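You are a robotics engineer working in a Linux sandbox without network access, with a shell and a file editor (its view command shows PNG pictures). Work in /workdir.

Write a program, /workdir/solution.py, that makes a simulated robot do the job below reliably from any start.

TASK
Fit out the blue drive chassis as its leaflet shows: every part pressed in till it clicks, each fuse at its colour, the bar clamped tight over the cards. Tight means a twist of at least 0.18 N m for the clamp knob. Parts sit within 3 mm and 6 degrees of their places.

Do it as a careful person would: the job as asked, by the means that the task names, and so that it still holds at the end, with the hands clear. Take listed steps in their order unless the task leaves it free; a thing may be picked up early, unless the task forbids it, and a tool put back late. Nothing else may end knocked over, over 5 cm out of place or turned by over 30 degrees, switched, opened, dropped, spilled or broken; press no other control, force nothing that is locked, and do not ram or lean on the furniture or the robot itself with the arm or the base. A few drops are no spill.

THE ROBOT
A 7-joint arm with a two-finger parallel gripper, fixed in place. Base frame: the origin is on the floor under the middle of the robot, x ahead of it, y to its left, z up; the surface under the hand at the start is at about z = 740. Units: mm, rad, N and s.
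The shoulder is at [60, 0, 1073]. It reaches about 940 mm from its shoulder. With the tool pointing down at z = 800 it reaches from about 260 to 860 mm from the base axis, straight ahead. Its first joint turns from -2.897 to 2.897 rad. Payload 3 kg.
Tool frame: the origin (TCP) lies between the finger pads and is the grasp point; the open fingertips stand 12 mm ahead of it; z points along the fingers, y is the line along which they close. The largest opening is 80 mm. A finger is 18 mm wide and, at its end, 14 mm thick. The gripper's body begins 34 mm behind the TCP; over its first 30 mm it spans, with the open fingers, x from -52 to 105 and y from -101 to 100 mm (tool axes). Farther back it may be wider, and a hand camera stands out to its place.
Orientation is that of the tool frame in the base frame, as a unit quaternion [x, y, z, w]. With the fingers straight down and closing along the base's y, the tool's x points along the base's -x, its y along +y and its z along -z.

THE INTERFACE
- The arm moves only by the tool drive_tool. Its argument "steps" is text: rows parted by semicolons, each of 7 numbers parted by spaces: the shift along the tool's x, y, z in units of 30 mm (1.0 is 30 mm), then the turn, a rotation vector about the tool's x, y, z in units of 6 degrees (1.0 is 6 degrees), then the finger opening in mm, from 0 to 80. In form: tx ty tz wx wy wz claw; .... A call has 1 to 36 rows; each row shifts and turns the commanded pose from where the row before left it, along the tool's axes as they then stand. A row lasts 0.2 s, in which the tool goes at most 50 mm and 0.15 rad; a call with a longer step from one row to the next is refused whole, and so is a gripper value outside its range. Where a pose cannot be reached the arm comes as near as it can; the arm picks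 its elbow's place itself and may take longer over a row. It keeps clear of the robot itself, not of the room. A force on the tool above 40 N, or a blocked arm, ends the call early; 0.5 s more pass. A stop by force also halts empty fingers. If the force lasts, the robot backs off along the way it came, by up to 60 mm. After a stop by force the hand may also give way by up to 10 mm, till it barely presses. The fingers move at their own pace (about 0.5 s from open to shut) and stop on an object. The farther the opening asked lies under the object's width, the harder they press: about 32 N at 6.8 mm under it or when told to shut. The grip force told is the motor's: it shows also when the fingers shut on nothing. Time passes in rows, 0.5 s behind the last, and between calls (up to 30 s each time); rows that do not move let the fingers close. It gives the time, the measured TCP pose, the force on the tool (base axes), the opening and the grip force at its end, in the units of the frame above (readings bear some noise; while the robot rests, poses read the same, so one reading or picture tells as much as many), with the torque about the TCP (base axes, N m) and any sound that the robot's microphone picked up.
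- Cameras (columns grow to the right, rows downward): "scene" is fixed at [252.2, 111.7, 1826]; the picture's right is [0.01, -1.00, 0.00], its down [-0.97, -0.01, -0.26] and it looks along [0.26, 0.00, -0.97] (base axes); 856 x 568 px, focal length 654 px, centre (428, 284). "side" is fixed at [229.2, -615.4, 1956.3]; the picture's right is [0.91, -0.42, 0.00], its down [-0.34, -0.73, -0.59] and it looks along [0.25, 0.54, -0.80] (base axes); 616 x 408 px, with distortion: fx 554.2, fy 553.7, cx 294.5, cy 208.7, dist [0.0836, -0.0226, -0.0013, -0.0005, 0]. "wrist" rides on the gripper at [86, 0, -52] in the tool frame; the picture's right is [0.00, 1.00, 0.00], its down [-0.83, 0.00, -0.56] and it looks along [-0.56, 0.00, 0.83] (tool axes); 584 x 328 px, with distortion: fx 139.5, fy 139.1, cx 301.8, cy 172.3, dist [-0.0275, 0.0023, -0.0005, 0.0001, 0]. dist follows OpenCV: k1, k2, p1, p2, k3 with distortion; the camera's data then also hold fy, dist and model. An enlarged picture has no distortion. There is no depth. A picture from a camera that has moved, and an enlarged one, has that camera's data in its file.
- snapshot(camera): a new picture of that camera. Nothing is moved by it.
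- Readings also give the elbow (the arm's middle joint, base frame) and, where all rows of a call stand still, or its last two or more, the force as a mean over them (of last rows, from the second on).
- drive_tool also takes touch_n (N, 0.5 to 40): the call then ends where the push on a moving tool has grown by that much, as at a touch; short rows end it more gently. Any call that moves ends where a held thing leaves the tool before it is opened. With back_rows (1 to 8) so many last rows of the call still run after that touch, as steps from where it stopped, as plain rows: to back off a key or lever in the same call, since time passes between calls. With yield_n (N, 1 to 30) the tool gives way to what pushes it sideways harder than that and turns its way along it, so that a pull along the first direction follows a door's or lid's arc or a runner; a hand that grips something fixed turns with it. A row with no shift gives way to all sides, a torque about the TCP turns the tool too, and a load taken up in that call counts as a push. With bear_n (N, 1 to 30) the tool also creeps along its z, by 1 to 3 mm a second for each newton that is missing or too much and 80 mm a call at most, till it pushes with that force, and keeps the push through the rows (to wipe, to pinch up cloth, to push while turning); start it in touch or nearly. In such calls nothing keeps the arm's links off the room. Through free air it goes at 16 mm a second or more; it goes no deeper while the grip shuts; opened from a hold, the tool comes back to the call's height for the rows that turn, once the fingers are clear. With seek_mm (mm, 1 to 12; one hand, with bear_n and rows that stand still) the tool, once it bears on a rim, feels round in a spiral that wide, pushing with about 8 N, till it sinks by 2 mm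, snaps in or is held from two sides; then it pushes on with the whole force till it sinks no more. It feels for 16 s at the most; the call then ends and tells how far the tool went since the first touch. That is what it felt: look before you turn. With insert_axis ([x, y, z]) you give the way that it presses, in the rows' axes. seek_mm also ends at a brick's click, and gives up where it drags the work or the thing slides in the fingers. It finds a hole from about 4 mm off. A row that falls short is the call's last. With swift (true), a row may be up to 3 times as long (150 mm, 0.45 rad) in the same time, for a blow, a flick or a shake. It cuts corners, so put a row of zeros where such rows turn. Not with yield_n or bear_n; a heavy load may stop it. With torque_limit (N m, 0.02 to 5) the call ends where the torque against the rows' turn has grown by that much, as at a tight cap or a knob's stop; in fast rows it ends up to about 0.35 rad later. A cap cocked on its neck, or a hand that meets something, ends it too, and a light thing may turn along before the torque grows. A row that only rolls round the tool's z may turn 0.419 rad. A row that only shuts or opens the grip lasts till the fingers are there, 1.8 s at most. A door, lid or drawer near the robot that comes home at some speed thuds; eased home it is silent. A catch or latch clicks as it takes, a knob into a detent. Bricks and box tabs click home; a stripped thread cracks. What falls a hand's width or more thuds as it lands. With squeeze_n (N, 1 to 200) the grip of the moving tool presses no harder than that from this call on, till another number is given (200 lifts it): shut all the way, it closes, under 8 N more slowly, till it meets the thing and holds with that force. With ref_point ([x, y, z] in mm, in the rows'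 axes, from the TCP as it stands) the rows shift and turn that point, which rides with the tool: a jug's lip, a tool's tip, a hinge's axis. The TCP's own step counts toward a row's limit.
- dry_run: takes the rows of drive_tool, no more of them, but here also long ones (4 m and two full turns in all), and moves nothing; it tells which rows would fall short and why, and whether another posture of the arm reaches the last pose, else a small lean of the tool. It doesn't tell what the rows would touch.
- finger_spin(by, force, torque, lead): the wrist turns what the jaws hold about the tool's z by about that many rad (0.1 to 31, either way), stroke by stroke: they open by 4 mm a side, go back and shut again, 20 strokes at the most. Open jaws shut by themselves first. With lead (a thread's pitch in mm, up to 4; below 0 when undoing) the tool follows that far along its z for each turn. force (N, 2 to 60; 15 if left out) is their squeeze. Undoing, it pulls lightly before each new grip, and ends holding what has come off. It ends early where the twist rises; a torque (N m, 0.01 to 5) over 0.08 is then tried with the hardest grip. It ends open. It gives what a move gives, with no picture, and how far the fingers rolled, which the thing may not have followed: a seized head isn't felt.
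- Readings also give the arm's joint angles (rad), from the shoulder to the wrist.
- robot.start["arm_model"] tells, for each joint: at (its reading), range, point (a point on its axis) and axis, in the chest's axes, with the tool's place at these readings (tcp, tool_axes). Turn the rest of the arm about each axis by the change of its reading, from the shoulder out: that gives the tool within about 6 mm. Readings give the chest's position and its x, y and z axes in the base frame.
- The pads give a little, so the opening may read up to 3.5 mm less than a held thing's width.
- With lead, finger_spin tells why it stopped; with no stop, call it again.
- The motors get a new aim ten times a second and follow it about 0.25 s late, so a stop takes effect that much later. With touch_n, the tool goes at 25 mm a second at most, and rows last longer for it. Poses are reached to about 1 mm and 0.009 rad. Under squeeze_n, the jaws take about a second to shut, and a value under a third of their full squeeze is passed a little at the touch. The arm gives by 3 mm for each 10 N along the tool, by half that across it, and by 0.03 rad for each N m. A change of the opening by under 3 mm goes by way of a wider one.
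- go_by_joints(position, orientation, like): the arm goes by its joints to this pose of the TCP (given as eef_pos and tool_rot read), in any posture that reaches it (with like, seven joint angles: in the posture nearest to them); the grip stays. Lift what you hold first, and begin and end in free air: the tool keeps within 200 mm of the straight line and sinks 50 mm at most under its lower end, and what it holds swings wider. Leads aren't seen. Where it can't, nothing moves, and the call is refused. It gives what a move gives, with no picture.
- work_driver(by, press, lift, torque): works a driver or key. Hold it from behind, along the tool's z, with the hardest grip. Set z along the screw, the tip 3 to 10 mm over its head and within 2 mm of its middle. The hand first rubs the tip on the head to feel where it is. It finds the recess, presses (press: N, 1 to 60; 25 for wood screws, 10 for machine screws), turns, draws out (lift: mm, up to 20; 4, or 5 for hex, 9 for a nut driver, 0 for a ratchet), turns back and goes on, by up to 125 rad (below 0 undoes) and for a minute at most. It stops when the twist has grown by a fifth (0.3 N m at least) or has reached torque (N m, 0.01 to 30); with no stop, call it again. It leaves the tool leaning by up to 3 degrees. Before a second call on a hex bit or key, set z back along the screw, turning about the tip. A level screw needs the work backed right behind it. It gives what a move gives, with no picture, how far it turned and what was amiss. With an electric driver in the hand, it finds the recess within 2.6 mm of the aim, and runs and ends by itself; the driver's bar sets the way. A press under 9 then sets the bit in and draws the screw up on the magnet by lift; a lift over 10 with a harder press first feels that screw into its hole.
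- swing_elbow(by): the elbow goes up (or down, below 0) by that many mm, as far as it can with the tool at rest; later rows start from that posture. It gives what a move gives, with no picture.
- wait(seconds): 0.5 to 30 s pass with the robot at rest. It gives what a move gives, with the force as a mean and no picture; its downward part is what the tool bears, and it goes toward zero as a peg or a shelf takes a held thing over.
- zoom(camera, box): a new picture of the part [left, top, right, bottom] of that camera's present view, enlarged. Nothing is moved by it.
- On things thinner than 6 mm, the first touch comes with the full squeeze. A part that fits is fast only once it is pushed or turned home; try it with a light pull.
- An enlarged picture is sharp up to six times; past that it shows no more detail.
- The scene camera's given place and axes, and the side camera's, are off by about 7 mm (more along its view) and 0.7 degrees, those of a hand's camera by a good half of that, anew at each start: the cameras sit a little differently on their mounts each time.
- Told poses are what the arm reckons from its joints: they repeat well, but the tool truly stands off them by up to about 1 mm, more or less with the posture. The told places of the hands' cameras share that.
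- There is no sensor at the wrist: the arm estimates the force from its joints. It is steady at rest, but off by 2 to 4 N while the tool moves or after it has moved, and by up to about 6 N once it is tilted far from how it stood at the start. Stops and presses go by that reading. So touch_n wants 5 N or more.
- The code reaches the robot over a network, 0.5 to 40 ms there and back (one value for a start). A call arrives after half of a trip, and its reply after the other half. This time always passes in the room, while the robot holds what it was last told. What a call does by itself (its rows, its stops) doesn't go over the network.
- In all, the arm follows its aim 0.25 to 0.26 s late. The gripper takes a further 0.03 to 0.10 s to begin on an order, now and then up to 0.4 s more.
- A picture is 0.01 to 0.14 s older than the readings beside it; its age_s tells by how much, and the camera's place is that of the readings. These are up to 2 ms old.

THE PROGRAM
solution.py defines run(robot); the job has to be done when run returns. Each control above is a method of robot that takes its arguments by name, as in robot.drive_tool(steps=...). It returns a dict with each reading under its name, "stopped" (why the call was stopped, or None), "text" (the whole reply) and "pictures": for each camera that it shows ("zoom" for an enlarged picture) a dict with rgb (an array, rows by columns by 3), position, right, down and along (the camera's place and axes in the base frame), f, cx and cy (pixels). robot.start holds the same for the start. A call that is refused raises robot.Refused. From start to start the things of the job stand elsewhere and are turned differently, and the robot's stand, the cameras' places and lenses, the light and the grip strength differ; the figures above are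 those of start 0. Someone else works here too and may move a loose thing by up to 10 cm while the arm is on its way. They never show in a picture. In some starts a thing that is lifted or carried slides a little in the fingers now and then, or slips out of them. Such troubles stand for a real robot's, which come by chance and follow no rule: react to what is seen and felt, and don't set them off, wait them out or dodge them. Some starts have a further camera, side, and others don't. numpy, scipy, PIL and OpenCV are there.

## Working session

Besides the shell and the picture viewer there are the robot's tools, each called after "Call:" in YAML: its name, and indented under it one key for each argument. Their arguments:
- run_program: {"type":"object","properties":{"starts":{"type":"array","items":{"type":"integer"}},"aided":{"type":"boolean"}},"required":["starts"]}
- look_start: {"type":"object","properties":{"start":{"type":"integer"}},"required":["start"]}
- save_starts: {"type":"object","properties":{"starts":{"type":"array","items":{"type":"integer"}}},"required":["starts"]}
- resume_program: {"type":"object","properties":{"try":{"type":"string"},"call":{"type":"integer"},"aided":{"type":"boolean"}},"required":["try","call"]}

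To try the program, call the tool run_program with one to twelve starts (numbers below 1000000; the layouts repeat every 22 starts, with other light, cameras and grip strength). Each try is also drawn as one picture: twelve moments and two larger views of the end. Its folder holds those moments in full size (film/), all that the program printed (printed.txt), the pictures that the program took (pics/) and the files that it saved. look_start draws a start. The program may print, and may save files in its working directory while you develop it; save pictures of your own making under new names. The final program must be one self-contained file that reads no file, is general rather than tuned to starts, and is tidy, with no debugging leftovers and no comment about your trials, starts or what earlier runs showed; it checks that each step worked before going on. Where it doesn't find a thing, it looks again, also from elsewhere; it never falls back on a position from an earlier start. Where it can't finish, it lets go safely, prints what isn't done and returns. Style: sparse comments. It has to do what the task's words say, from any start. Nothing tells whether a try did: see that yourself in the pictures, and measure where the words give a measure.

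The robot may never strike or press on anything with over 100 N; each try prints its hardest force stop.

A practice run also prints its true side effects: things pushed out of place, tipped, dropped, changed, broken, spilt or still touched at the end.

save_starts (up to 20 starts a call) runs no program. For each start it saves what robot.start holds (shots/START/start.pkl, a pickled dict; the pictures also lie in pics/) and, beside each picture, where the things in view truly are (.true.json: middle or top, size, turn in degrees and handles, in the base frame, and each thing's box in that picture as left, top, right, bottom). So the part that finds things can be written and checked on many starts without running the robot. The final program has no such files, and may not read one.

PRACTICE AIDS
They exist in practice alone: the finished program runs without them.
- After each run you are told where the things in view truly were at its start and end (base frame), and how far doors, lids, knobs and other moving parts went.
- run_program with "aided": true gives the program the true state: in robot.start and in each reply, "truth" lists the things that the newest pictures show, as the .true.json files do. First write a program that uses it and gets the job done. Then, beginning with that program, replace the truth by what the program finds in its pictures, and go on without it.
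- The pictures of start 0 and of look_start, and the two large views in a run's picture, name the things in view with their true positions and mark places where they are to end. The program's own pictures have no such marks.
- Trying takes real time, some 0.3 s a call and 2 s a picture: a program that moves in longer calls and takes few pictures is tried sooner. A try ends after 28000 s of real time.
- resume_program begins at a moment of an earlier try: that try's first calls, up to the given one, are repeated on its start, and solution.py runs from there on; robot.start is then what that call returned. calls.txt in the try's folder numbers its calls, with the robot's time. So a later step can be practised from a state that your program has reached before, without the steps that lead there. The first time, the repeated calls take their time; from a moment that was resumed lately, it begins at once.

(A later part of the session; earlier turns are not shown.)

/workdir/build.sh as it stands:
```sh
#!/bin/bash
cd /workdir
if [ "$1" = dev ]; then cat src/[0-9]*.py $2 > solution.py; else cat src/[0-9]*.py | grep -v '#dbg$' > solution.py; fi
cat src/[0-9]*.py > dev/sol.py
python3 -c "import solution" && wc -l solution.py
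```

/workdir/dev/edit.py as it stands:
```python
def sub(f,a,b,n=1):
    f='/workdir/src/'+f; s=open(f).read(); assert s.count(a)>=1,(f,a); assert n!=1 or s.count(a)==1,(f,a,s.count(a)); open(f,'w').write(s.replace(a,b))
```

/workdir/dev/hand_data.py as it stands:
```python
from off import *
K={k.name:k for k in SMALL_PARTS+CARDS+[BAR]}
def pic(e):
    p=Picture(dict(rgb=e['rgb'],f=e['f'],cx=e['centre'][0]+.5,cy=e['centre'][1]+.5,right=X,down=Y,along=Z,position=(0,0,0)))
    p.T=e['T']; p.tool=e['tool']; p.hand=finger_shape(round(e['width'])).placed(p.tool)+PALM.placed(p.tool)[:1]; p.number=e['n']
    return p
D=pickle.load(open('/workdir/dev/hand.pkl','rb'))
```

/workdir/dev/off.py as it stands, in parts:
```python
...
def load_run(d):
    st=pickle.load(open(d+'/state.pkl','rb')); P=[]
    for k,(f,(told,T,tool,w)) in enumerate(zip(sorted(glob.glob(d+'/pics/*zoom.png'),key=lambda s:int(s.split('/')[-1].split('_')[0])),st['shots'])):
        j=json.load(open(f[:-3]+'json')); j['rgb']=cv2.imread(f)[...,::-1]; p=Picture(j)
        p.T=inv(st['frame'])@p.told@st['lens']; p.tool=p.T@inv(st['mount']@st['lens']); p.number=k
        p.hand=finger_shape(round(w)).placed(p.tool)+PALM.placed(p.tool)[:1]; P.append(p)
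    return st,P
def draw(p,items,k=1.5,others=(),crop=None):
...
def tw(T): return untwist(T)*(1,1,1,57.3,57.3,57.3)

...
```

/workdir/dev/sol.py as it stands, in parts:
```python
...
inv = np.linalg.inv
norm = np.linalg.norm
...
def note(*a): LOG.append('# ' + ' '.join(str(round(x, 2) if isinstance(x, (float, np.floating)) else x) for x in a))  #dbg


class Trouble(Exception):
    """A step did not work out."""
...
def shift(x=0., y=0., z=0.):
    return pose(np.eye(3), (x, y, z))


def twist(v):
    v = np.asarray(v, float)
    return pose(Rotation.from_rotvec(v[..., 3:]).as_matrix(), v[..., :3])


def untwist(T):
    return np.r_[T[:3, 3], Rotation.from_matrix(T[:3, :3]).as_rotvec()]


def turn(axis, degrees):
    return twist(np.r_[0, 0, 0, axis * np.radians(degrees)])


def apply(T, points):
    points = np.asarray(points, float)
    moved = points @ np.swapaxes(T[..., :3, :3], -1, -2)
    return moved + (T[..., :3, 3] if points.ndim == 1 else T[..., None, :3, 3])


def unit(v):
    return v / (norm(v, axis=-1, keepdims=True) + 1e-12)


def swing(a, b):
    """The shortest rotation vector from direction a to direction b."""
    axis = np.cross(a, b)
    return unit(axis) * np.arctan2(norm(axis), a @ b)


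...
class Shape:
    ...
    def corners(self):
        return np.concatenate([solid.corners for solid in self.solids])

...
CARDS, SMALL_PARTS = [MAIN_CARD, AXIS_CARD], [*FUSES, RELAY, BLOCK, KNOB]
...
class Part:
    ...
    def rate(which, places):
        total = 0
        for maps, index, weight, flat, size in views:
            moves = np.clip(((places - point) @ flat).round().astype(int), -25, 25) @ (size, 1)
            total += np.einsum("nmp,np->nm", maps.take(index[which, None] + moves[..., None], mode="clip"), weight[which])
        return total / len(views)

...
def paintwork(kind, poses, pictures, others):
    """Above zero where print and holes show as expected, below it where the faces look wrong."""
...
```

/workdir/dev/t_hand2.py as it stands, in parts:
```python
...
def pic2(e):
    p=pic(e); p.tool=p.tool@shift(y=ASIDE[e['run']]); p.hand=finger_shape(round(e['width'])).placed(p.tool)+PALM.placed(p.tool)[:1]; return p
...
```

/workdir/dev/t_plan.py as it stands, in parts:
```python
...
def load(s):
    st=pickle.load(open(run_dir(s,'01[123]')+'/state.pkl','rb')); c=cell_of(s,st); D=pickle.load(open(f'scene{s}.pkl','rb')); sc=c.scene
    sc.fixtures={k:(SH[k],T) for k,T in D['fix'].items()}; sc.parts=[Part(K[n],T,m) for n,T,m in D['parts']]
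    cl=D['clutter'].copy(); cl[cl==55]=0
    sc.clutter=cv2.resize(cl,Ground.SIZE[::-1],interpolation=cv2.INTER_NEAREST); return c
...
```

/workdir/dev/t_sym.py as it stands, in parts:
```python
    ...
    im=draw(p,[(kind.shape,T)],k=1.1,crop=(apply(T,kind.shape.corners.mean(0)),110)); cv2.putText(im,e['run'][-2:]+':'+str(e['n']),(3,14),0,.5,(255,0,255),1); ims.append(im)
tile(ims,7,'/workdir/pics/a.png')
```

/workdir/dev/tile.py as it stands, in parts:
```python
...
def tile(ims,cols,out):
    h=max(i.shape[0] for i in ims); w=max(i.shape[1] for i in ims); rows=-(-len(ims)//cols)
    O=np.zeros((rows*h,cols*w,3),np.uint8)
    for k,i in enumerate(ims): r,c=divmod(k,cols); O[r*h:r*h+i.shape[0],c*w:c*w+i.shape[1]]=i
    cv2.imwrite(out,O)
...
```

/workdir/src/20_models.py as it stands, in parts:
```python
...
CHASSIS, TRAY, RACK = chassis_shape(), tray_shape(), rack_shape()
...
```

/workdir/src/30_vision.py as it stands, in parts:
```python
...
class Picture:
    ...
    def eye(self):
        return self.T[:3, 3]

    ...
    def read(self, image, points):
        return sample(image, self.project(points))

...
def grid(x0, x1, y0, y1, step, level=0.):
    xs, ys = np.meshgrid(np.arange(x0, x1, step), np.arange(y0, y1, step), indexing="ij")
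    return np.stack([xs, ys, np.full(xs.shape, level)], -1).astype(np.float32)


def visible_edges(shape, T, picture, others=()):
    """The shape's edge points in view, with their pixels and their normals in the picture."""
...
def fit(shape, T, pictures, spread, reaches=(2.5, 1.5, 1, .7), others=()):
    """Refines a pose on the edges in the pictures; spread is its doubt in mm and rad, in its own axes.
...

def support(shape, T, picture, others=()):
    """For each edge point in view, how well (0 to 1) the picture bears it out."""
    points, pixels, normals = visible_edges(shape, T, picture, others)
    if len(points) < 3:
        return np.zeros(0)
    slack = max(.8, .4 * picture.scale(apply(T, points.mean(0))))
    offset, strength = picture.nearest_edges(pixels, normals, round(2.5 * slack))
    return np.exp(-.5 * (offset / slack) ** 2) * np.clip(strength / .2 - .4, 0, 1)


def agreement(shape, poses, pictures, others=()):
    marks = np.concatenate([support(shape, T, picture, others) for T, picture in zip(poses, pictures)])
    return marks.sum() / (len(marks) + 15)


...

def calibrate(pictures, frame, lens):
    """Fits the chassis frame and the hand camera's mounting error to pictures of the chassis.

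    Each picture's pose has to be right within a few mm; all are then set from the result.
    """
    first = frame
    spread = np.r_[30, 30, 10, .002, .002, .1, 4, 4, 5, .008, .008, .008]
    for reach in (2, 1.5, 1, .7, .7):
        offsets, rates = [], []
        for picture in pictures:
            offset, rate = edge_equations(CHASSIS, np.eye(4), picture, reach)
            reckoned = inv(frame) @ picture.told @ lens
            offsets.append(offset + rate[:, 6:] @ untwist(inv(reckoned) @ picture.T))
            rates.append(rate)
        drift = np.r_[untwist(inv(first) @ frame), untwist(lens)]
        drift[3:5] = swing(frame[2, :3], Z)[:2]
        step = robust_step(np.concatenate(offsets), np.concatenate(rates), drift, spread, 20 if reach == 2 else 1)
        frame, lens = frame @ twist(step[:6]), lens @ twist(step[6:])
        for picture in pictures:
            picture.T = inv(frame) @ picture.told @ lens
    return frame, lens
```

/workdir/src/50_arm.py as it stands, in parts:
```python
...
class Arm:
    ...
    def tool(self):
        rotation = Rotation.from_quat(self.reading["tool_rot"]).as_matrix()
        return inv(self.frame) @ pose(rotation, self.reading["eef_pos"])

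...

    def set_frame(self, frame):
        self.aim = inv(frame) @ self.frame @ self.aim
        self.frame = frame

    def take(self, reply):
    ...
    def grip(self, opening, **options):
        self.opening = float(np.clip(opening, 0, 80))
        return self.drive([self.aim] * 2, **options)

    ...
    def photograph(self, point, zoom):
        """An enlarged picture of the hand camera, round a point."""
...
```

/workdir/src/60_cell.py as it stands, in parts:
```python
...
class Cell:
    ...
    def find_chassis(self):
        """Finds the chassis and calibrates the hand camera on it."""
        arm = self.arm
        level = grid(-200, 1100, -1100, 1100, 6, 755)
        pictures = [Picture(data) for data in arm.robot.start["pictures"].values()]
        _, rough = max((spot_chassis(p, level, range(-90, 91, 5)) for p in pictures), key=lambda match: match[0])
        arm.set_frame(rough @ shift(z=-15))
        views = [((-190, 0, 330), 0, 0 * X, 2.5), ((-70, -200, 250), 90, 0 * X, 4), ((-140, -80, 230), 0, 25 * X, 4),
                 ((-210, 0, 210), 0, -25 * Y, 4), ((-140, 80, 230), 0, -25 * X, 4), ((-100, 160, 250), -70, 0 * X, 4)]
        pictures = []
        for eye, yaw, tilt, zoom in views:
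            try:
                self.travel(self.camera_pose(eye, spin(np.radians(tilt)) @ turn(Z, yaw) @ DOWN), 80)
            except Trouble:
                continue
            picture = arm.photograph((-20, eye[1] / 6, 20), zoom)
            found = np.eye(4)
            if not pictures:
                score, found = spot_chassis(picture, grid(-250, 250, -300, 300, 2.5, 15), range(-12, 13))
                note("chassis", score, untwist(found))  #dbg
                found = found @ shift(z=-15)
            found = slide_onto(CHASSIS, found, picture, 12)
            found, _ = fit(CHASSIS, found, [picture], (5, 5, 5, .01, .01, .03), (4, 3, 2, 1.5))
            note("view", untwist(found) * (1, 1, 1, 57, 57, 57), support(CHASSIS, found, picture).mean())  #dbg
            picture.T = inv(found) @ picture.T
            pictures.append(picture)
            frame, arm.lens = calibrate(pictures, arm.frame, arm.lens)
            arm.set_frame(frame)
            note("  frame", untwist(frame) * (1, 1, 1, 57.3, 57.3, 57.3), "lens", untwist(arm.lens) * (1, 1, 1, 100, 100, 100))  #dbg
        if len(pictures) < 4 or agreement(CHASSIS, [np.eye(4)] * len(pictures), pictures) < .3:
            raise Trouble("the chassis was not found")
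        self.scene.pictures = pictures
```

```bash
cd /workdir/dev; cat > e1.py <<'E'
from edit import sub
sub('30_vision.py','''def calibrate(pictures, frame, lens):
    """Fits the chassis frame and the hand camera's mounting error to pictures of the chassis.

    Each picture's pose has to be right within a few mm; all are then set from the result.
    """
    first = frame
    spread = np.r_[30, 30, 10, .002, .002, .1, 4, 4, 5, .008, .008, .008]
''','''def finger_offset(picture, opening):
    """How far to the tool's side the fingers appear, by their mirror symmetry."""
    face = grid(opening / 2 + 3, opening / 2 + 17, -6, 9, .25, 9)[..., (2, 0, 1)]

    def likeness(aside):
        left, right = (picture.read(picture.smooth, apply(picture.tool @ shift(y=aside), face * (1, way, 1)))
                       for way in (1, -1))
        return (np.diff(left, axis=0) * np.diff(right, axis=0)).sum()

    return max(np.arange(-2.5, 2.5, .05), key=likeness)


def calibrate(pictures, frame, lens, pivot, pinned=False):
    """Fits the chassis frame and the hand camera's mounting error to pictures of the chassis.

    Each picture's pose has to be right within a few mm; all are then set from the result.
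    If pinned, the pivot (a point in the camera's frame) keeps its column in the picture.
    """
    first, hub = frame, shift(*pivot)
    spread = np.r_[30, 30, 10, .002, .002, .1, .01 if pinned else 4, 4, 5, .008, .008, .008]
''')
sub('30_vision.py','''            rates.append(rate)
        drift = np.r_[untwist(inv(first) @ frame), untwist(lens)]
        drift[3:5] = swing(frame[2, :3], Z)[:2]
''','''            rates.append(np.hstack([rate[:, :9], rate[:, 9:] - np.cross(pivot, rate[:, 6:9])]))
        drift = np.r_[untwist(inv(first) @ frame), untwist(inv(hub) @ lens @ hub)]
        drift[3:5] = swing(frame[2, :3], Z)[:2]
        drift[6] *= not pinned
''')
sub('30_vision.py','lens @ twist(step[6:])','lens @ hub @ twist(step[6:]) @ inv(hub)')
sub('60_cell.py','''        pictures = []
        for eye''','''        pictures, pads = [], apply(inv(arm.mount), 9 * X)
        for eye''')
sub('60_cell.py','''            frame, arm.lens = calibrate(pictures, arm.frame, arm.lens)
            arm.set_frame(frame)
            note("  frame", untwist(frame) * (1, 1, 1, 57.3, 57.3, 57.3), "lens", untwist(arm.lens) * (1, 1, 1, 100, 100, 100))  #dbg
''','''            arm.set_frame(*calibrate(pictures, arm.frame, arm.lens, pads))
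''')
sub('60_cell.py','''            raise Trouble("the chassis was not found")
''','''            raise Trouble("the chassis was not found")
        arm.grip(20)
        aside = finger_offset(arm.photograph(arm.tool[:3, 3], 2.6), arm.width)
        arm.set_frame(*calibrate(pictures, arm.frame, arm.lens @ shift(-aside), pads, pinned=True))
        note("frame", untwist(arm.frame) * (1, 1, 1, 57.3, 57.3, 57.3), "lens", untwist(arm.lens) * (1, 1, 1, 57, 57, 57), "aside", aside)  #dbg
''')
sub('60_cell.py','arm.set_frame(rough @ shift(z=-15))','arm.set_frame(rough @ shift(z=-15), arm.lens)')
sub('50_arm.py','''    def set_frame(self, frame):
        self.aim = inv(frame) @ self.frame @ self.aim
        self.frame = frame
''','''    def set_frame(self, frame, lens):
        self.aim = inv(frame) @ self.frame @ self.aim
        self.frame, self.lens = frame, lens
''')
E
python3 e1.py; cd ..; ./build.sh dev; cd dev; cat > t_cal.py <<'E'
from hand_data import *
NEW={}
for run in dict.fromkeys(e['run'] for e in D):
    st,P=load_run('/workdir/runs/'+run.split('/')[-1]); e=[e for e in D if e['run']==run and e['width']<30][0]
    p=P[e['n']]; a1=finger_offset(p,e['width'])
    print(run,'aside %.2f'%a1,'lens',tw(st['lens']),'agree %.3f'%agreement(CHASSIS,[np.eye(4)]*6,P[:6]))
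    f,l=calibrate(P[:6],st['frame'],st['lens']@shift(-a1),apply(inv(st['mount']),9*X),True)
    p.T=inv(f)@p.told@l; p.tool=p.T@inv(st['mount']@l)
    print('    new aside %.2f'%finger_offset(p,e['width']),'lens',tw(l),'frame',tw(inv(st['frame'])@f),'agree %.3f'%agreement(CHASSIS,[np.eye(4)]*6,P[:6]))
    print('       ',[np.abs(tw(fit(CHASSIS,np.eye(4),[q],(1,1,.6,.002,.002,.003),(2,1.2,.8,.6))[0])[:3]).max().round(2) for q in P[:6]])
E
OMP_NUM_THREADS=1 python3 t_cal.py
```

```text
2154 solution.py
014_start0 aside -0.20 lens [-4.46 -0.93 -0.29  0.37  0.07  0.23] agree 0.774
    new aside -0.00 lens [-4.19 -0.95 -0.29  0.37  0.02  0.23] frame [ 0.02  0.01  0.   -0.02 -0.   -0.03] agree 0.774
        [np.float64(0.3), np.float64(0.03), np.float64(0.14), np.float64(0.19), np.float64(0.28), np.float64(0.13)]
015_start2 aside 1.05 lens [-2.24 -0.97 -5.58 -0.06 -0.03  0.31] agree 0.801
    new aside 0.05 lens [-3.63 -0.81 -5.61 -0.04  0.22  0.32] frame [ 0.02 -0.07  0.06  0.11  0.02  0.11] agree 0.773
        [np.float64(0.36), np.float64(0.35), np.float64(0.18), np.float64(0.23), np.float64(0.11), np.float64(0.17)]
015_start6 aside -0.55 lens [-0.39  1.01  0.26  0.2   0.12 -0.17] agree 0.714
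    new aside -0.05 lens [ 0.39  1.32  0.27  0.26 -0.02 -0.14] frame [-0.    0.03  0.05 -0.01  0.03 -0.1 ] agree 0.711
        [np.float64(0.35), np.float64(0.22), np.float64(0.25), np.float64(0.12), np.float64(0.17), np.float64(0.1)]
015_start8 aside 1.00 lens [ 2.73 -2.68 -2.28 -0.22 -0.05 -0.25] agree 0.784
    new aside 0.05 lens [ 1.38 -2.56 -2.3  -0.2   0.19 -0.25] frame [-0.02 -0.04 -0.02  0.1   0.01  0.14] agree 0.756
        [np.float64(0.26), np.float64(0.5), np.float64(0.22), np.float64(0.11), np.float64(0.34), np.float64(0.15)]
015_start10 aside -0.90 lens [-3.17 -1.92  1.32  0.15  0.31  0.01] agree 0.739
    new aside -0.00 lens [-1.93 -1.82  1.34  0.16  0.08  0.03] frame [ 0.04  0.07  0.03 -0.09 -0.01 -0.14] agree 0.721
        [np.float64(0.35), np.float64(0.14), np.float64(0.22), np.float64(0.09), np.float64(0.12), np.float64(0.52)]
```

```bash
cd /workdir/dev; python3 - <<'E'
from edit import sub
sub('30_vision.py','np.r_[30, 30, 10, .002, .002, .1, .01 if pinned else 4','np.r_[30, 30, 10, .0002, .0002, .1, .01 if pinned else 4')
E
cd ..; ./build.sh dev; cd dev; sed -i "s/'frame',tw(inv(st\['frame'\])@f)/'frame',tw(inv(st['frame'])@f),tw(f)[3:5]/" t_cal.py; OMP_NUM_THREADS=1 python3 t_cal.py | sed 's/np.float64//g'
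```

```text
2154 solution.py
014_start0 aside -0.20 lens [-4.46 -0.93 -0.29  0.37  0.07  0.23] agree 0.774
    new aside -0.00 lens [-4.16 -0.95 -0.28  0.37  0.02  0.27] frame [ 0.01  0.04 -0.01  0.06  0.01 -0.05] [-0.01 -0.  ] agree 0.771
        [(0.29), (0.07), (0.16), (0.18), (0.29), (0.12)]
015_start2 aside 1.05 lens [-2.24 -0.97 -5.58 -0.06 -0.03  0.31] agree 0.801
    new aside 0.05 lens [-3.66 -0.68 -5.48  0.    0.22  0.26] frame [-0.06 -0.11 -0.03 -0.02  0.14  0.12] [ 0.01 -0.01] agree 0.765
        [(0.33), (0.35), (0.17), (0.21), (0.19), (0.19)]
015_start6 aside -0.55 lens [-0.39  1.01  0.26  0.2   0.12 -0.17] agree 0.714
    new aside -0.05 lens [ 0.41  0.97  0.09  0.17 -0.03 -0.12] frame [ 0.15  0.04  0.09  0.05 -0.17 -0.11] [-0.    0.01] agree 0.702
        [(0.35), (0.32), (0.35), (0.14), (0.1), (0.06)]
015_start8 aside 1.00 lens [ 2.73 -2.68 -2.28 -0.22 -0.05 -0.25] agree 0.784
    new aside 0.05 lens [ 1.39 -2.44 -2.29 -0.18  0.19 -0.23] frame [-0.05 -0.02 -0.02  0.15  0.06  0.13] [-0. -0.] agree 0.755
        [(0.24), (0.54), (0.24), (0.1), (0.33), (0.13)]
015_start10 aside -0.90 lens [-3.17 -1.92  1.32  0.15  0.31  0.01] agree 0.739
    new aside -0.00 lens [-1.89 -1.83  1.33  0.16  0.08  0.09] frame [ 0.06  0.09  0.03  0.04 -0.02 -0.17] [-0.01  0.  ] agree 0.716
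        [(0.35), (0.14), (0.24), (0.09), (0.07), (0.53)]
```

```bash
cd /workdir/dev; python3 - <<'E'
from edit import sub
sub('30_vision.py','np.r_[30, 30, 10, .0002, .0002, .1,','np.r_[30, 30, 10, .001, .001, .1,')
E
cd ..; ./build.sh dev; cd dev; cat > t_hand4.py <<'E'
from t_hand2 import *
def held_pose(kind, grasp, picture):
    expected, closing = picture.tool @ inv(grasp), abs(grasp[:3, 1])
    spread = np.r_[.35 + .1 * closing + expected[2, :3] ** 2 * (1 - closing), .008 + .03 * closing]
    down = unit(-picture.tool[2, :3] * (1, 0, 1))
    def trial(slide, angle):
        T, _ = fit(kind.shape, picture.tool @ shift(*slide) @ turn(Y, angle) @ inv(grasp), [picture], spread, (2, 1.2, .8, .6))
        marks, across = support(kind.shape, T, picture), abs(visible_edges(kind.shape, T, picture)[2][:, 1]) > .7
        merit = .6 * marks[across].sum() / (across.sum() + 4) + .4 * marks[~across].sum() / ((~across).sum() + 4)
        if kind in SMALL_PARTS:
            merit += .5 * paintwork(kind, [T], [picture], ())
        return merit, T
    A=[(s,)+trial(s*down,0) for s in (0,-3,2,4,6,8,10,13)]
    B=[((x,z,a),)+trial((x,0,z),a) for x,z,a in product((-4,0,4),(-3,0,3,6),(0,-8,8,-16,16,-24,24))] if max(a[1] for a in A)<.7 else []
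    return A,B
def one(e):
    p=pic2(e); A,B=held_pose(K[e['kind']],e['grasp'],p)
    return [[(s,m,T,tw(inv(p.tool)@T@e['grasp'])[[0,2,4]]) for s,m,T in L] for L in (A,B)]
if __name__=='__main__':
    t=time.time(); R=Pool(2).map(one,D,chunksize=4); pickle.dump(R,open('hand_r4.pkl','wb')); print(time.time()-t)
E
cat > t_hand5.py <<'E'
from t_hand2 import *
R=pickle.load(open('hand_r4.pkl','rb'))
for name in K:
    m=np.array([r[0][0][1] for e,r in zip(D,R) if e['kind']==name]); print(name,np.percentile(m,[0,10,25,50,90]))
for e,(A,B) in zip(D,R):
    a=max(A,key=lambda t:t[1]-.006*abs(t[0])); b=max(B,key=lambda t:t[1]-.01*norm(t[0][:2])-.003*abs(t[0][2])) if B else a
    if a[1]>A[0][1]+.03 or b[1]>a[1]+.12 or a[1]<.45:
        print(e['run'][-7:],e['n'],e['kind'],e['k'],'%.2f'%A[0][1],'| %.2f'%a[1],a[3].round(1),'| %.2f'%b[1],b[3].round(1), '<<' if b[1]>a[1]+.2 else '')
E
OMP_NUM_THREADS=1 python3 t_hand4.py; python3 t_hand5.py
```

```text
2154 solution.py
76.5082459449768
yellow fuse [0.12 0.23 0.53 0.72 0.8 ]
green fuse [0.   0.36 0.55 0.68 0.77]
orange fuse [0.25 0.6  0.68 0.73 0.85]
relay [0.26 0.59 0.72 0.78 0.87]
terminal block [0.11 0.66 0.76 0.84 0.91]
knob [0.36 0.55 0.58 0.61 0.73]
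main card [0.43 0.48 0.57 0.64 0.81]
axis card [0.11 0.55 0.61 0.68 0.78]
bar [0.26 0.29 0.32 0.34 0.64]
_start0 69 yellow fuse 1 0.59 | 0.59 [ 0.   0.4 -0.2] | 0.76 [ 3.9 -1.3 -0.7] 
_start0 78 green fuse 0 0.51 | 0.51 [0.1 0.6 0.5] | 0.64 [ 3.9 -0.9 -0.5] 
_start0 79 green fuse 1 0.60 | 0.60 [ 0.1  0.8 -0.8] | 0.73 [ 3.8 -0.9 -1.1] 
_start0 82 orange fuse 0 0.58 | 0.58 [0.1 0.6 0.3] | 0.75 [ 3.9 -1.2  0.7] 
_start0 103 relay 1 0.26 | 0.77 [0.1 4.  0.5] | 0.77 [0.1 4.  0.5] 
_start0 104 relay 2 0.31 | 0.81 [0.2 3.8 0.5] | 0.81 [0.2 3.8 0.5] 
_start2 101 axis card 0 0.18 | 0.18 [-0.2  0.6 -0.6] | 0.18 [-0.2  0.6 -0.6] 
_start2 102 axis card 1 0.21 | 0.21 [ 0.   0.  -0.1] | 0.36 [ 4.  -3.1 16.7] 
_start2 103 axis card 2 0.11 | 0.14 [-0.1  1.6  0.6] | 0.17 [ 4.4 -2.8  0.4] 
_start2 177 yellow fuse 0 0.32 | 0.32 [ 0.3  0.2 -1. ] | 0.65 [-4.1 -0.2 -7.5] <<
_start2 178 yellow fuse 1 0.12 | 0.28 [ 2.1 -2.  -0.1] | 0.57 [-0.4 -2.4 -0.3] <<
_start2 179 yellow fuse 2 0.20 | 0.23 [-2.7  2.8 -0.2] | 0.58 [-0.4 -2.4 -0.3] <<
_start2 192 yellow fuse 0 0.60 | 0.84 [ 0.  -2.1 -1.3] | 0.84 [ 0.  -2.1 -1.3] 
_start2 193 yellow fuse 1 0.55 | 0.85 [ 0.1 -2.2 -1.2] | 0.85 [ 0.1 -2.2 -1.2] 
_start2 220 green fuse 0 0.07 | 0.10 [-3.2  2.3 -0.1] | 0.46 [-0.2 -2.7 -0.6] <<
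_start2 221 green fuse 1 0.20 | 0.46 [ 1.  -2.9  0.6] | 0.60 [-0.2 -2.5 -0.8] 
_start2 222 green fuse 2 0.26 | 0.47 [ 1.  -2.9  0.6] | 0.61 [-0.2 -2.5 -0.8] 
_start2 259 terminal block 0 0.11 | 0.41 [-2.1 -2.4 -0. ] | 0.68 [-4.7 -0.8  0.6] <<
_start2 260 terminal block 1 0.16 | 0.50 [-2.  -2.5 -0.1] | 0.67 [-4.7 -0.7  0.5] 
_start2 269 bar 0 0.34 | 0.34 [-0.  -0.   0.1] | 0.34 [-0.  -0.   0.1] 
_start2 270 bar 1 0.31 | 0.31 [-0.  -0.2  0.3] | 0.31 [-0.  -0.2  0.3] 
_start6 49 axis card 1 0.47 | 0.71 [ 0.1  6.6 -0.1] | 0.71 [ 0.1  6.6 -0.1] 
_start6 50 axis card 2 0.40 | 0.76 [ 0.2  6.5 -0.2] | 0.76 [ 0.2  6.5 -0.2] 
_start6 57 axis card 0 0.54 | 0.60 [ 0.1 -1.4 -0.4] | 0.60 [ 0.1 -1.4 -0.3] 
_start6 62 axis card 1 0.55 | 0.72 [-0.   7.5 -0.2] | 0.72 [-0.   7.5 -0.2] 
_start6 63 axis card 2 0.48 | 0.70 [-0.   5.3 -1.1] | 0.70 [-0.   5.3 -1.1] 
_start6 67 yellow fuse 1 0.57 | 0.57 [ 0.   0.1 -0.1] | 0.83 [ 4.2 -2.2  1.3] <<
_start6 70 green fuse 0 0.07 | 0.15 [ 0.4 -4.2 -0.3] | 0.30 [-4.1 -0.4 15.7] 
_start6 71 green fuse 1 0.00 | 0.00 [-0.1  0.1  0.5] | 0.26 [-3.9 -3.  -0.5] <<
_start6 95 green fuse 1 0.54 | 0.60 [ 1.7 -2.2  0.3] | 0.68 [ 3.5 -3.4 -8.5] 
_start6 100 green fuse 0 0.52 | 0.69 [ 2.2 -1.9  0.6] | 0.68 [ 4.1 -2.7 -8.9] 
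_start6 106 green fuse 0 0.52 | 0.68 [ 1.9 -1.9  1.4] | 0.52 [-0.1 -0.1  0.6] 
_start6 114 green fuse 0 0.42 | 0.58 [ 2.  -1.8  0.2] | 0.49 [ -0.   -0.2 -15.4] 
_start6 136 orange fuse 1 0.74 | 0.89 [ 2.5 -1.8  0.3] | 0.89 [ 2.5 -1.8  0.3] 
_start6 142 orange fuse 1 0.58 | 0.58 [ 0.  -0.1 -0.1] | 0.78 [ 4.  -2.9 -0.8] <<
_start6 146 relay 1 0.58 | 0.73 [0.1 0.8 0.4] | 0.73 [0.1 0.8 0.4] 
_start6 156 relay 1 0.60 | 0.60 [0.  0.3 0.1] | 0.81 [ 3.8 -1.5 -0.9] <<
_start6 175 bar 0 0.32 | 0.32 [ 0.  -0.2 -0.1] | 0.46 [-4.   3.1 24. ] 
_start6 176 bar 1 0.26 | 0.26 [-0.  -1.2  0.2] | 0.26 [-0.  -1.2  0.2] 
_start6 190 knob 1 0.59 | 0.59 [ 0.  -0.4 -0.3] | 0.73 [ 4.  -2.7  1.3] 
_start8 46 main card 0 0.56 | 0.64 [-0.1 -2.2 -0.7] | 0.67 [-4.1  1.6 -1.3] 
_start8 47 main card 1 0.68 | 0.81 [ 0.6 -3.1 -1.8] | 0.81 [ 0.6 -3.1 -1.8] 
_start8 66 main card 0 0.43 | 0.46 [-2.3  2.3 -2. ] | 0.80 [-0.6 -2.  -1.8] <<
_start8 67 main card 1 0.44 | 0.57 [-1.7 -1.4 -0.4] | 0.54 [-3.9 -0.2  2.3] 
_start8 78 axis card 2 0.66 | 0.73 [0.1 2.1 1.8] | 0.73 [0.1 2.1 1.8] 
_start8 116 axis card 0 0.60 | 0.69 [ 0.  -2.2 -0.8] | 0.68 [ 0.  -2.3 -0.8] 
_start8 117 axis card 1 0.63 | 0.73 [-0.   1.9  0.4] | 0.73 [-0.   1.9  0.4] 
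_start8 118 axis card 2 0.62 | 0.80 [-0.   1.9  0.5] | 0.80 [-0.   1.9  0.5] 
_start8 133 axis card 2 0.71 | 0.77 [ 0.3 -2.8 -1.3] | 0.77 [ 0.3 -2.8 -1.3] 
_start8 239 axis card 1 0.59 | 0.65 [-0.1 -2.  -1.5] | 0.65 [ 0.  -2.  -1.5] 
_start8 250 axis card 1 0.70 | 0.74 [0.1 2.  1.1] | 0.74 [0.1 2.  1.1] 
_start8 332 yellow fuse 0 0.30 | 0.46 [-0.  -3.6  0.2] | 0.54 [  0.1  -0.3 -25.1] 
_start8 333 yellow fuse 1 0.22 | 0.27 [ 1.5 -2.5 -0.1] | 0.75 [  3.8  -2.7 -24.4] <<
_start8 382 green fuse 0 0.46 | 0.46 [ 0.6 -0.8 -0.3] | 0.73 [ 0.3  0.1 -7.5] <<
_start8 401 green fuse 1 0.68 | 0.68 [ 0.2  0.2 -0.1] | 0.82 [ 1.1  1.  -7.6] 
_start8 407 green fuse 1 0.29 | 0.76 [ 1.3  2.7 -0.9] | 0.76 [ 1.3  2.7 -0.9] 
_start8 418 green fuse 0 0.62 | 0.62 [-0.4  1.2 -0.9] | 0.76 [ 3.2  0.4 -8.2] 
_start8 451 orange fuse 0 0.25 | 0.25 [-0.1  0.5 -0.7] | 0.70 [ 0.2 -1.  -7. ] <<
_start8 486 orange fuse 0 0.71 | 0.77 [ 1.3 -0.3 -2.2] | 0.77 [ 1.3 -0.3 -2.2] 
_start8 492 orange fuse 0 0.69 | 0.73 [ 1.2 -0.4 -2. ] | 0.73 [ 1.2 -0.4 -2. ] 
_start8 517 terminal block 1 0.56 | 0.90 [0.1 3.2 0.5] | 0.90 [0.1 3.2 0.5] 
_start8 518 terminal block 2 0.51 | 0.89 [0.1 3.2 0.5] | 0.89 [0.1 3.2 0.5] 
_start8 527 bar 0 0.34 | 0.34 [ 0.  -0.4 -0.1] | 0.34 [ 0.  -0.4 -0.1] 
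_start8 528 bar 1 0.35 | 0.35 [-0.  -0.4  0.5] | 0.35 [-0.  -0.4  0.5] 
start10 51 axis card 0 0.60 | 0.63 [ 0.2 -1.9  0.3] | 0.66 [-3.9  2.9 -1.2] 
start10 59 axis card 0 0.56 | 0.59 [ 0.  -1.8 -0.4] | 0.59 [ 0.  -1.8 -0.4] 
start10 68 yellow fuse 1 0.78 | 0.83 [ 1.6 -1.4  0.7] | 0.83 [ 1.6 -1.4  0.7] 
start10 75 yellow fuse 0 0.19 | 0.43 [-0.  -3.1 -0.5] | 0.74 [  3.9  -2.9 -25.2] <<
start10 76 yellow fuse 1 0.25 | 0.43 [-2.1  7.7 -0.1] | 0.72 [  4.2  -3.  -24.5] <<
start10 80 green fuse 1 0.77 | 0.84 [ 1.6 -1.6  0.7] | 0.84 [ 1.6 -1.6  0.7] 
start10 133 orange fuse 2 0.60 | 0.60 [-0.  -0.1 -1. ] | 0.76 [ 3.9 -3.2 -0.5] 
start10 168 knob 0 0.36 | 0.36 [ 0.2 -1.1 -0.7] | 0.50 [-0.9 -0.7 -0. ] 
```

```bash
cd /workdir/dev; python3 - <<'E'
from edit import sub
sub('30_vision.py','def support(shape, T, picture, others=()):','def support(shape, T, picture, others=(), within=.4):')
sub('30_vision.py','max(.8, .4 * picture.scale','max(.8, within * picture.scale')
E
cd ..; ./build.sh dev; cd dev; cat > t_hand4.py <<'E'
from t_hand2 import *
def held_pose(kind, grasp, picture):
    expected, closing = picture.tool @ inv(grasp), abs(grasp[:3, 1])
    spread = np.r_[.35 + .1 * closing + expected[2, :3] ** 2 * (1 - closing), .008 + .03 * closing]
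    down = unit(-picture.tool[2, :3] * (1, 0, 1))
    crosswise = unit(np.cross(apply(inv(picture.tool), picture.eye), Y))
    def trial(slide, angle):
        T, _ = fit(kind.shape, picture.tool @ shift(*slide) @ turn(Y, angle) @ inv(grasp), [picture], spread, (2, 1.2, .8, .6))
        across = abs(visible_edges(kind.shape, T, picture)[2][:, 1]) > .7
        c, s = support(kind.shape, T, picture, within=.5)[across], support(kind.shape, T, picture, within=.9)[~across]
        merit = .7 * c.sum() / (len(c) + 4) + .3 * s.sum() / (len(s) + 4)
        if kind in SMALL_PARTS:
            merit += .4 * paintwork(kind, [T], [picture], ())
        return merit, T
    A=[(s,)+trial(s*down,0) for s in (0,2,4,6,8,10,13)]
    B=[((x,a),)+trial(x*crosswise,a) for x,a in product((-5,-2.5,0,2.5,5),(0,-7,7,-14,14,-22,22,-30,30))] if max(a[1] for a in A)<.8 else []
    return A,B
def one(e):
    p=pic2(e); A,B=held_pose(K[e['kind']],e['grasp'],p)
    return [[(s,m,T,tw(inv(p.tool)@T@e['grasp'])[[0,2,4]]) for s,m,T in L] for L in (A,B)]
if __name__=='__main__':
    t=time.time(); R=Pool(2).map(one,D,chunksize=4); pickle.dump(R,open('hand_r4.pkl','wb')); print(time.time()-t)
E
cat > t_hand5.py <<'E'
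from t_hand2 import *
R=pickle.load(open('hand_r4.pkl','rb'))
for name in K:
    m=np.array([r[0][0][1] for e,r in zip(D,R) if e['kind']==name]); print(name,np.percentile(m,[0,10,25,50,90]))
for e,(A,B) in zip(D,R):
    a=max(A,key=lambda t:t[1]-.006*abs(t[0])); b=max(B,key=lambda t:t[1]-.01*abs(t[0][0])-.003*abs(t[0][1])) if B else a
    if e['kind']!='bar' and (a[1]>A[0][1]+.04 or b[1]>a[1]+.1 or a[1]<.45):
        print(e['run'][-7:],e['n'],e['kind'],e['k'],'%.2f'%A[0][1],'| %.2f'%a[1],a[3].round(1),'| %.2f'%b[1],b[3].round(1), '<<' if b[1]>a[1]+.2 else '')
E
OMP_NUM_THREADS=1 python3 t_hand4.py; python3 t_hand5.py
```

```text
2154 solution.py
78.92924237251282
yellow fuse [0.19 0.27 0.55 0.76 0.82]
green fuse [0.08 0.41 0.65 0.72 0.8 ]
orange fuse [0.26 0.65 0.73 0.78 0.89]
relay [0.32 0.67 0.76 0.84 0.89]
terminal block [0.14 0.75 0.82 0.87 0.92]
knob [0.5  0.62 0.66 0.67 0.78]
main card [0.37 0.5  0.65 0.69 0.85]
axis card [0.15 0.58 0.66 0.72 0.82]
bar [0.21 0.23 0.26 0.27 0.68]
_start0 103 relay 1 0.32 | 0.84 [0.1 4.  0.5] | 0.84 [0.1 4.  0.5] 
_start0 104 relay 2 0.36 | 0.86 [0.2 3.8 0.5] | 0.86 [0.2 3.8 0.5] 
_start2 101 axis card 0 0.23 | 0.23 [-0.2  0.6 -0.6] | 0.23 [-0.2  0.6 -0.6] 
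_start2 102 axis card 1 0.27 | 0.27 [ 0.   0.  -0.1] | 0.38 [-0.5 -0.2 13.5] 
_start2 103 axis card 2 0.15 | 0.17 [-0.1  1.6  0.6] | 0.19 [-1.2 -1.9 -0.1] 
_start2 177 yellow fuse 0 0.34 | 0.34 [ 0.3  0.2 -1. ] | 0.74 [-1.9 -1.6  0.4] <<
_start2 178 yellow fuse 1 0.23 | 0.26 [-2.8  2.9 -0.3] | 0.61 [-1.9 -1.7  0.4] <<
_start2 179 yellow fuse 2 0.31 | 0.31 [-0.2 -0.   0.4] | 0.61 [-2.  -1.6  0.6] <<
_start2 193 yellow fuse 1 0.49 | 0.49 [ 0.  -0.6  0.8] | 0.68 [0.1 0.5 8.6] 
_start2 220 green fuse 0 0.08 | 0.08 [-0.   0.1 -0.2] | 0.53 [-1.3 -2.  -0.4] <<
_start2 221 green fuse 1 0.21 | 0.21 [-0.1  0.   0. ] | 0.66 [-1.1 -1.8 -0.7] <<
_start2 222 green fuse 2 0.28 | 0.28 [-0.2 -0.1  0.3] | 0.66 [-1.1 -1.8 -0.7] <<
_start2 259 terminal block 0 0.14 | 0.27 [5.2 6.1 0.4] | 0.64 [-1.8 -2.7 -6.6] <<
_start2 260 terminal block 1 0.18 | 0.21 [2.3 3.  0.2] | 0.67 [-1.8 -2.8 -6.5] <<
_start6 49 axis card 1 0.49 | 0.75 [ 0.1  6.6 -0.1] | 0.78 [ 1.4  2.9 -1.7] 
_start6 50 axis card 2 0.41 | 0.79 [ 0.2  6.5 -0.2] | 0.70 [ 1.4  3.6 -0.4] 
_start6 62 axis card 1 0.56 | 0.76 [-0.   7.5 -0.2] | 0.78 [ 2.7  3.3 -5.4] 
_start6 63 axis card 2 0.51 | 0.76 [-0.1  7.4 -0.3] | 0.81 [ 2.7  3.1 -5.8] 
_start6 70 green fuse 0 0.18 | 0.22 [-0.2  1.8 -0.1] | 0.34 [-1.3 -3.3 -0.1] 
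_start6 71 green fuse 1 0.09 | 0.09 [-0.1  0.1  0.5] | 0.39 [-2.4 -4.1 -0.4] <<
_start6 83 green fuse 1 0.72 | 0.72 [-0.1 -0.2  0.2] | 0.84 [ 0.3  0.2 -6.1] 
_start6 95 green fuse 1 0.55 | 0.58 [-1.7  1.3 -0.4] | 0.75 [-0.1 -0.2 -5.6] 
_start6 146 relay 1 0.63 | 0.76 [0.1 0.8 0.4] | 0.71 [-0.   0.5  4. ] 
_start8 66 main card 0 0.37 | 0.51 [-2.3  2.3 -2. ] | 0.84 [-1.3 -1.7 -1. ] <<
_start8 67 main card 1 0.45 | 0.45 [0.4 0.5 0.1] | 0.56 [-1.  -1.7 -1.2] 
_start8 78 axis card 2 0.69 | 0.78 [0.1 2.1 1.8] | 0.74 [1.2 2.  0.4] 
_start8 117 axis card 1 0.67 | 0.77 [-0.   1.9  0.4] | 0.75 [1.2 1.1 0.9] 
_start8 118 axis card 2 0.64 | 0.84 [-0.   1.9  0.5] | 0.84 [-0.   1.9  0.5] 
_start8 250 axis card 1 0.72 | 0.77 [ 0.1  2.8 -0.6] | 0.76 [ 1.3  1.9 -0.3] 
_start8 332 yellow fuse 0 0.36 | 0.46 [0.  6.4 0.4] | 0.61 [-1.4 -2.5 13.1] 
_start8 333 yellow fuse 1 0.21 | 0.37 [-4.8  9.4 -0.2] | 0.66 [-1.1 -1.7 22.2] <<
_start8 382 green fuse 0 0.55 | 0.55 [ 0.6 -0.8 -0.3] | 0.79 [ 0.2  0.2 -6.8] <<
_start8 401 green fuse 1 0.73 | 0.73 [ 0.2  0.2 -0.1] | 0.85 [ 1.   0.9 -6.8] 
_start8 407 green fuse 1 0.32 | 0.81 [ 1.6  2.3 -0.9] | 0.81 [ 1.6  2.3 -0.9] 
_start8 418 green fuse 0 0.66 | 0.66 [-0.4  1.2 -0.9] | 0.82 [ 1.8  0.8 -5.7] 
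_start8 425 green fuse 1 0.72 | 0.72 [-0.1  0.1 -0.2] | 0.86 [ 1.   0.9 -6.7] 
_start8 451 orange fuse 0 0.26 | 0.26 [-0.1  0.5 -0.7] | 0.75 [ 0.1 -1.1 -6. ] <<
_start8 517 terminal block 1 0.59 | 0.90 [0.1 3.2 0.5] | 0.90 [0.1 3.2 0.5] 
_start8 518 terminal block 2 0.52 | 0.90 [0.1 3.2 0.5] | 0.90 [0.1 3.2 0.5] 
start10 75 yellow fuse 0 0.19 | 0.53 [-0.1  6.3  0.2] | 0.54 [-1.3 -2.4  6.2] 
start10 76 yellow fuse 1 0.23 | 0.53 [-2.1  7.7 -0.1] | 0.64 [-0.1 -0.2 29.9] 
```

```bash
cd /workdir/dev; cat > v_hand2.py <<'E'
from t_hand2 import *
import sys
R=pickle.load(open('hand_r4.pkl','rb'))
ims=[]
for s in sys.argv[1].split():
    run,n=s.split(':')
    for e,(A,B) in zip(D,R):
        if e['run'].endswith('start'+run) and e['n']==int(n):
            b=max(B,key=lambda t:t[1]-.01*abs(t[0][0])-.003*abs(t[0][1])); p=pic2(e); kind=K[e['kind']]
            print(s,tw(e['grasp']),e['width'])
            for q in (A[0],b):
                im=draw(p,[(kind.shape,q[2])],k=1.5,crop=(apply(A[0][2],kind.shape.corners.mean(0)),130)); cv2.putText(im,s+' %.2f'%q[1],(3,14),0,.5,(255,0,255),1); ims.append(im)
tile(ims,6,'/workdir/pics/a.png')
E
python3 v_hand2.py "8:382 8:401 8:418 8:425 8:451 6:83 6:95 2:177 2:220 2:259 2:193 8:66"
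```

```text
8:382 [  0.    10.34  -6.6  100.81 100.82 -41.81] 28.1
8:401 [  0.    12.42  -3.2   97.62  97.62 -45.38] 28.1
8:418 [  -0.    -11.53   -4.37 -100.59  100.59   42.07] 28.1
8:425 [  0.   -12.38  -3.58 -97.77  97.77  45.22] 28.1
8:451 [ -0.    11.69  -3.68 100.7  100.69 -41.95] 28.1
6:83 [ -0.    11.3   -8.47 100.87 100.87 -41.76] 27.9
6:95 [  1.03   0.    -2.88 179.85  -0.01  -7.6 ] 8.2
2:177 [ 13.61   0.   -14.22   0.   -45.31   0.  ] 8.6
2:220 [ 11.53  -0.    -2.25 171.71  -0.   -54.02] 8.6
2:259 [-13.99   0.     4.72   0.   139.66  -0.  ] 12.2
2:193 [ -0.56  -0.    -1.64  -0.   179.82  -0.  ] 8.6
8:66 [ -0.     8.43  -0.16 100.73 100.74 -41.9 ] 39.2
```

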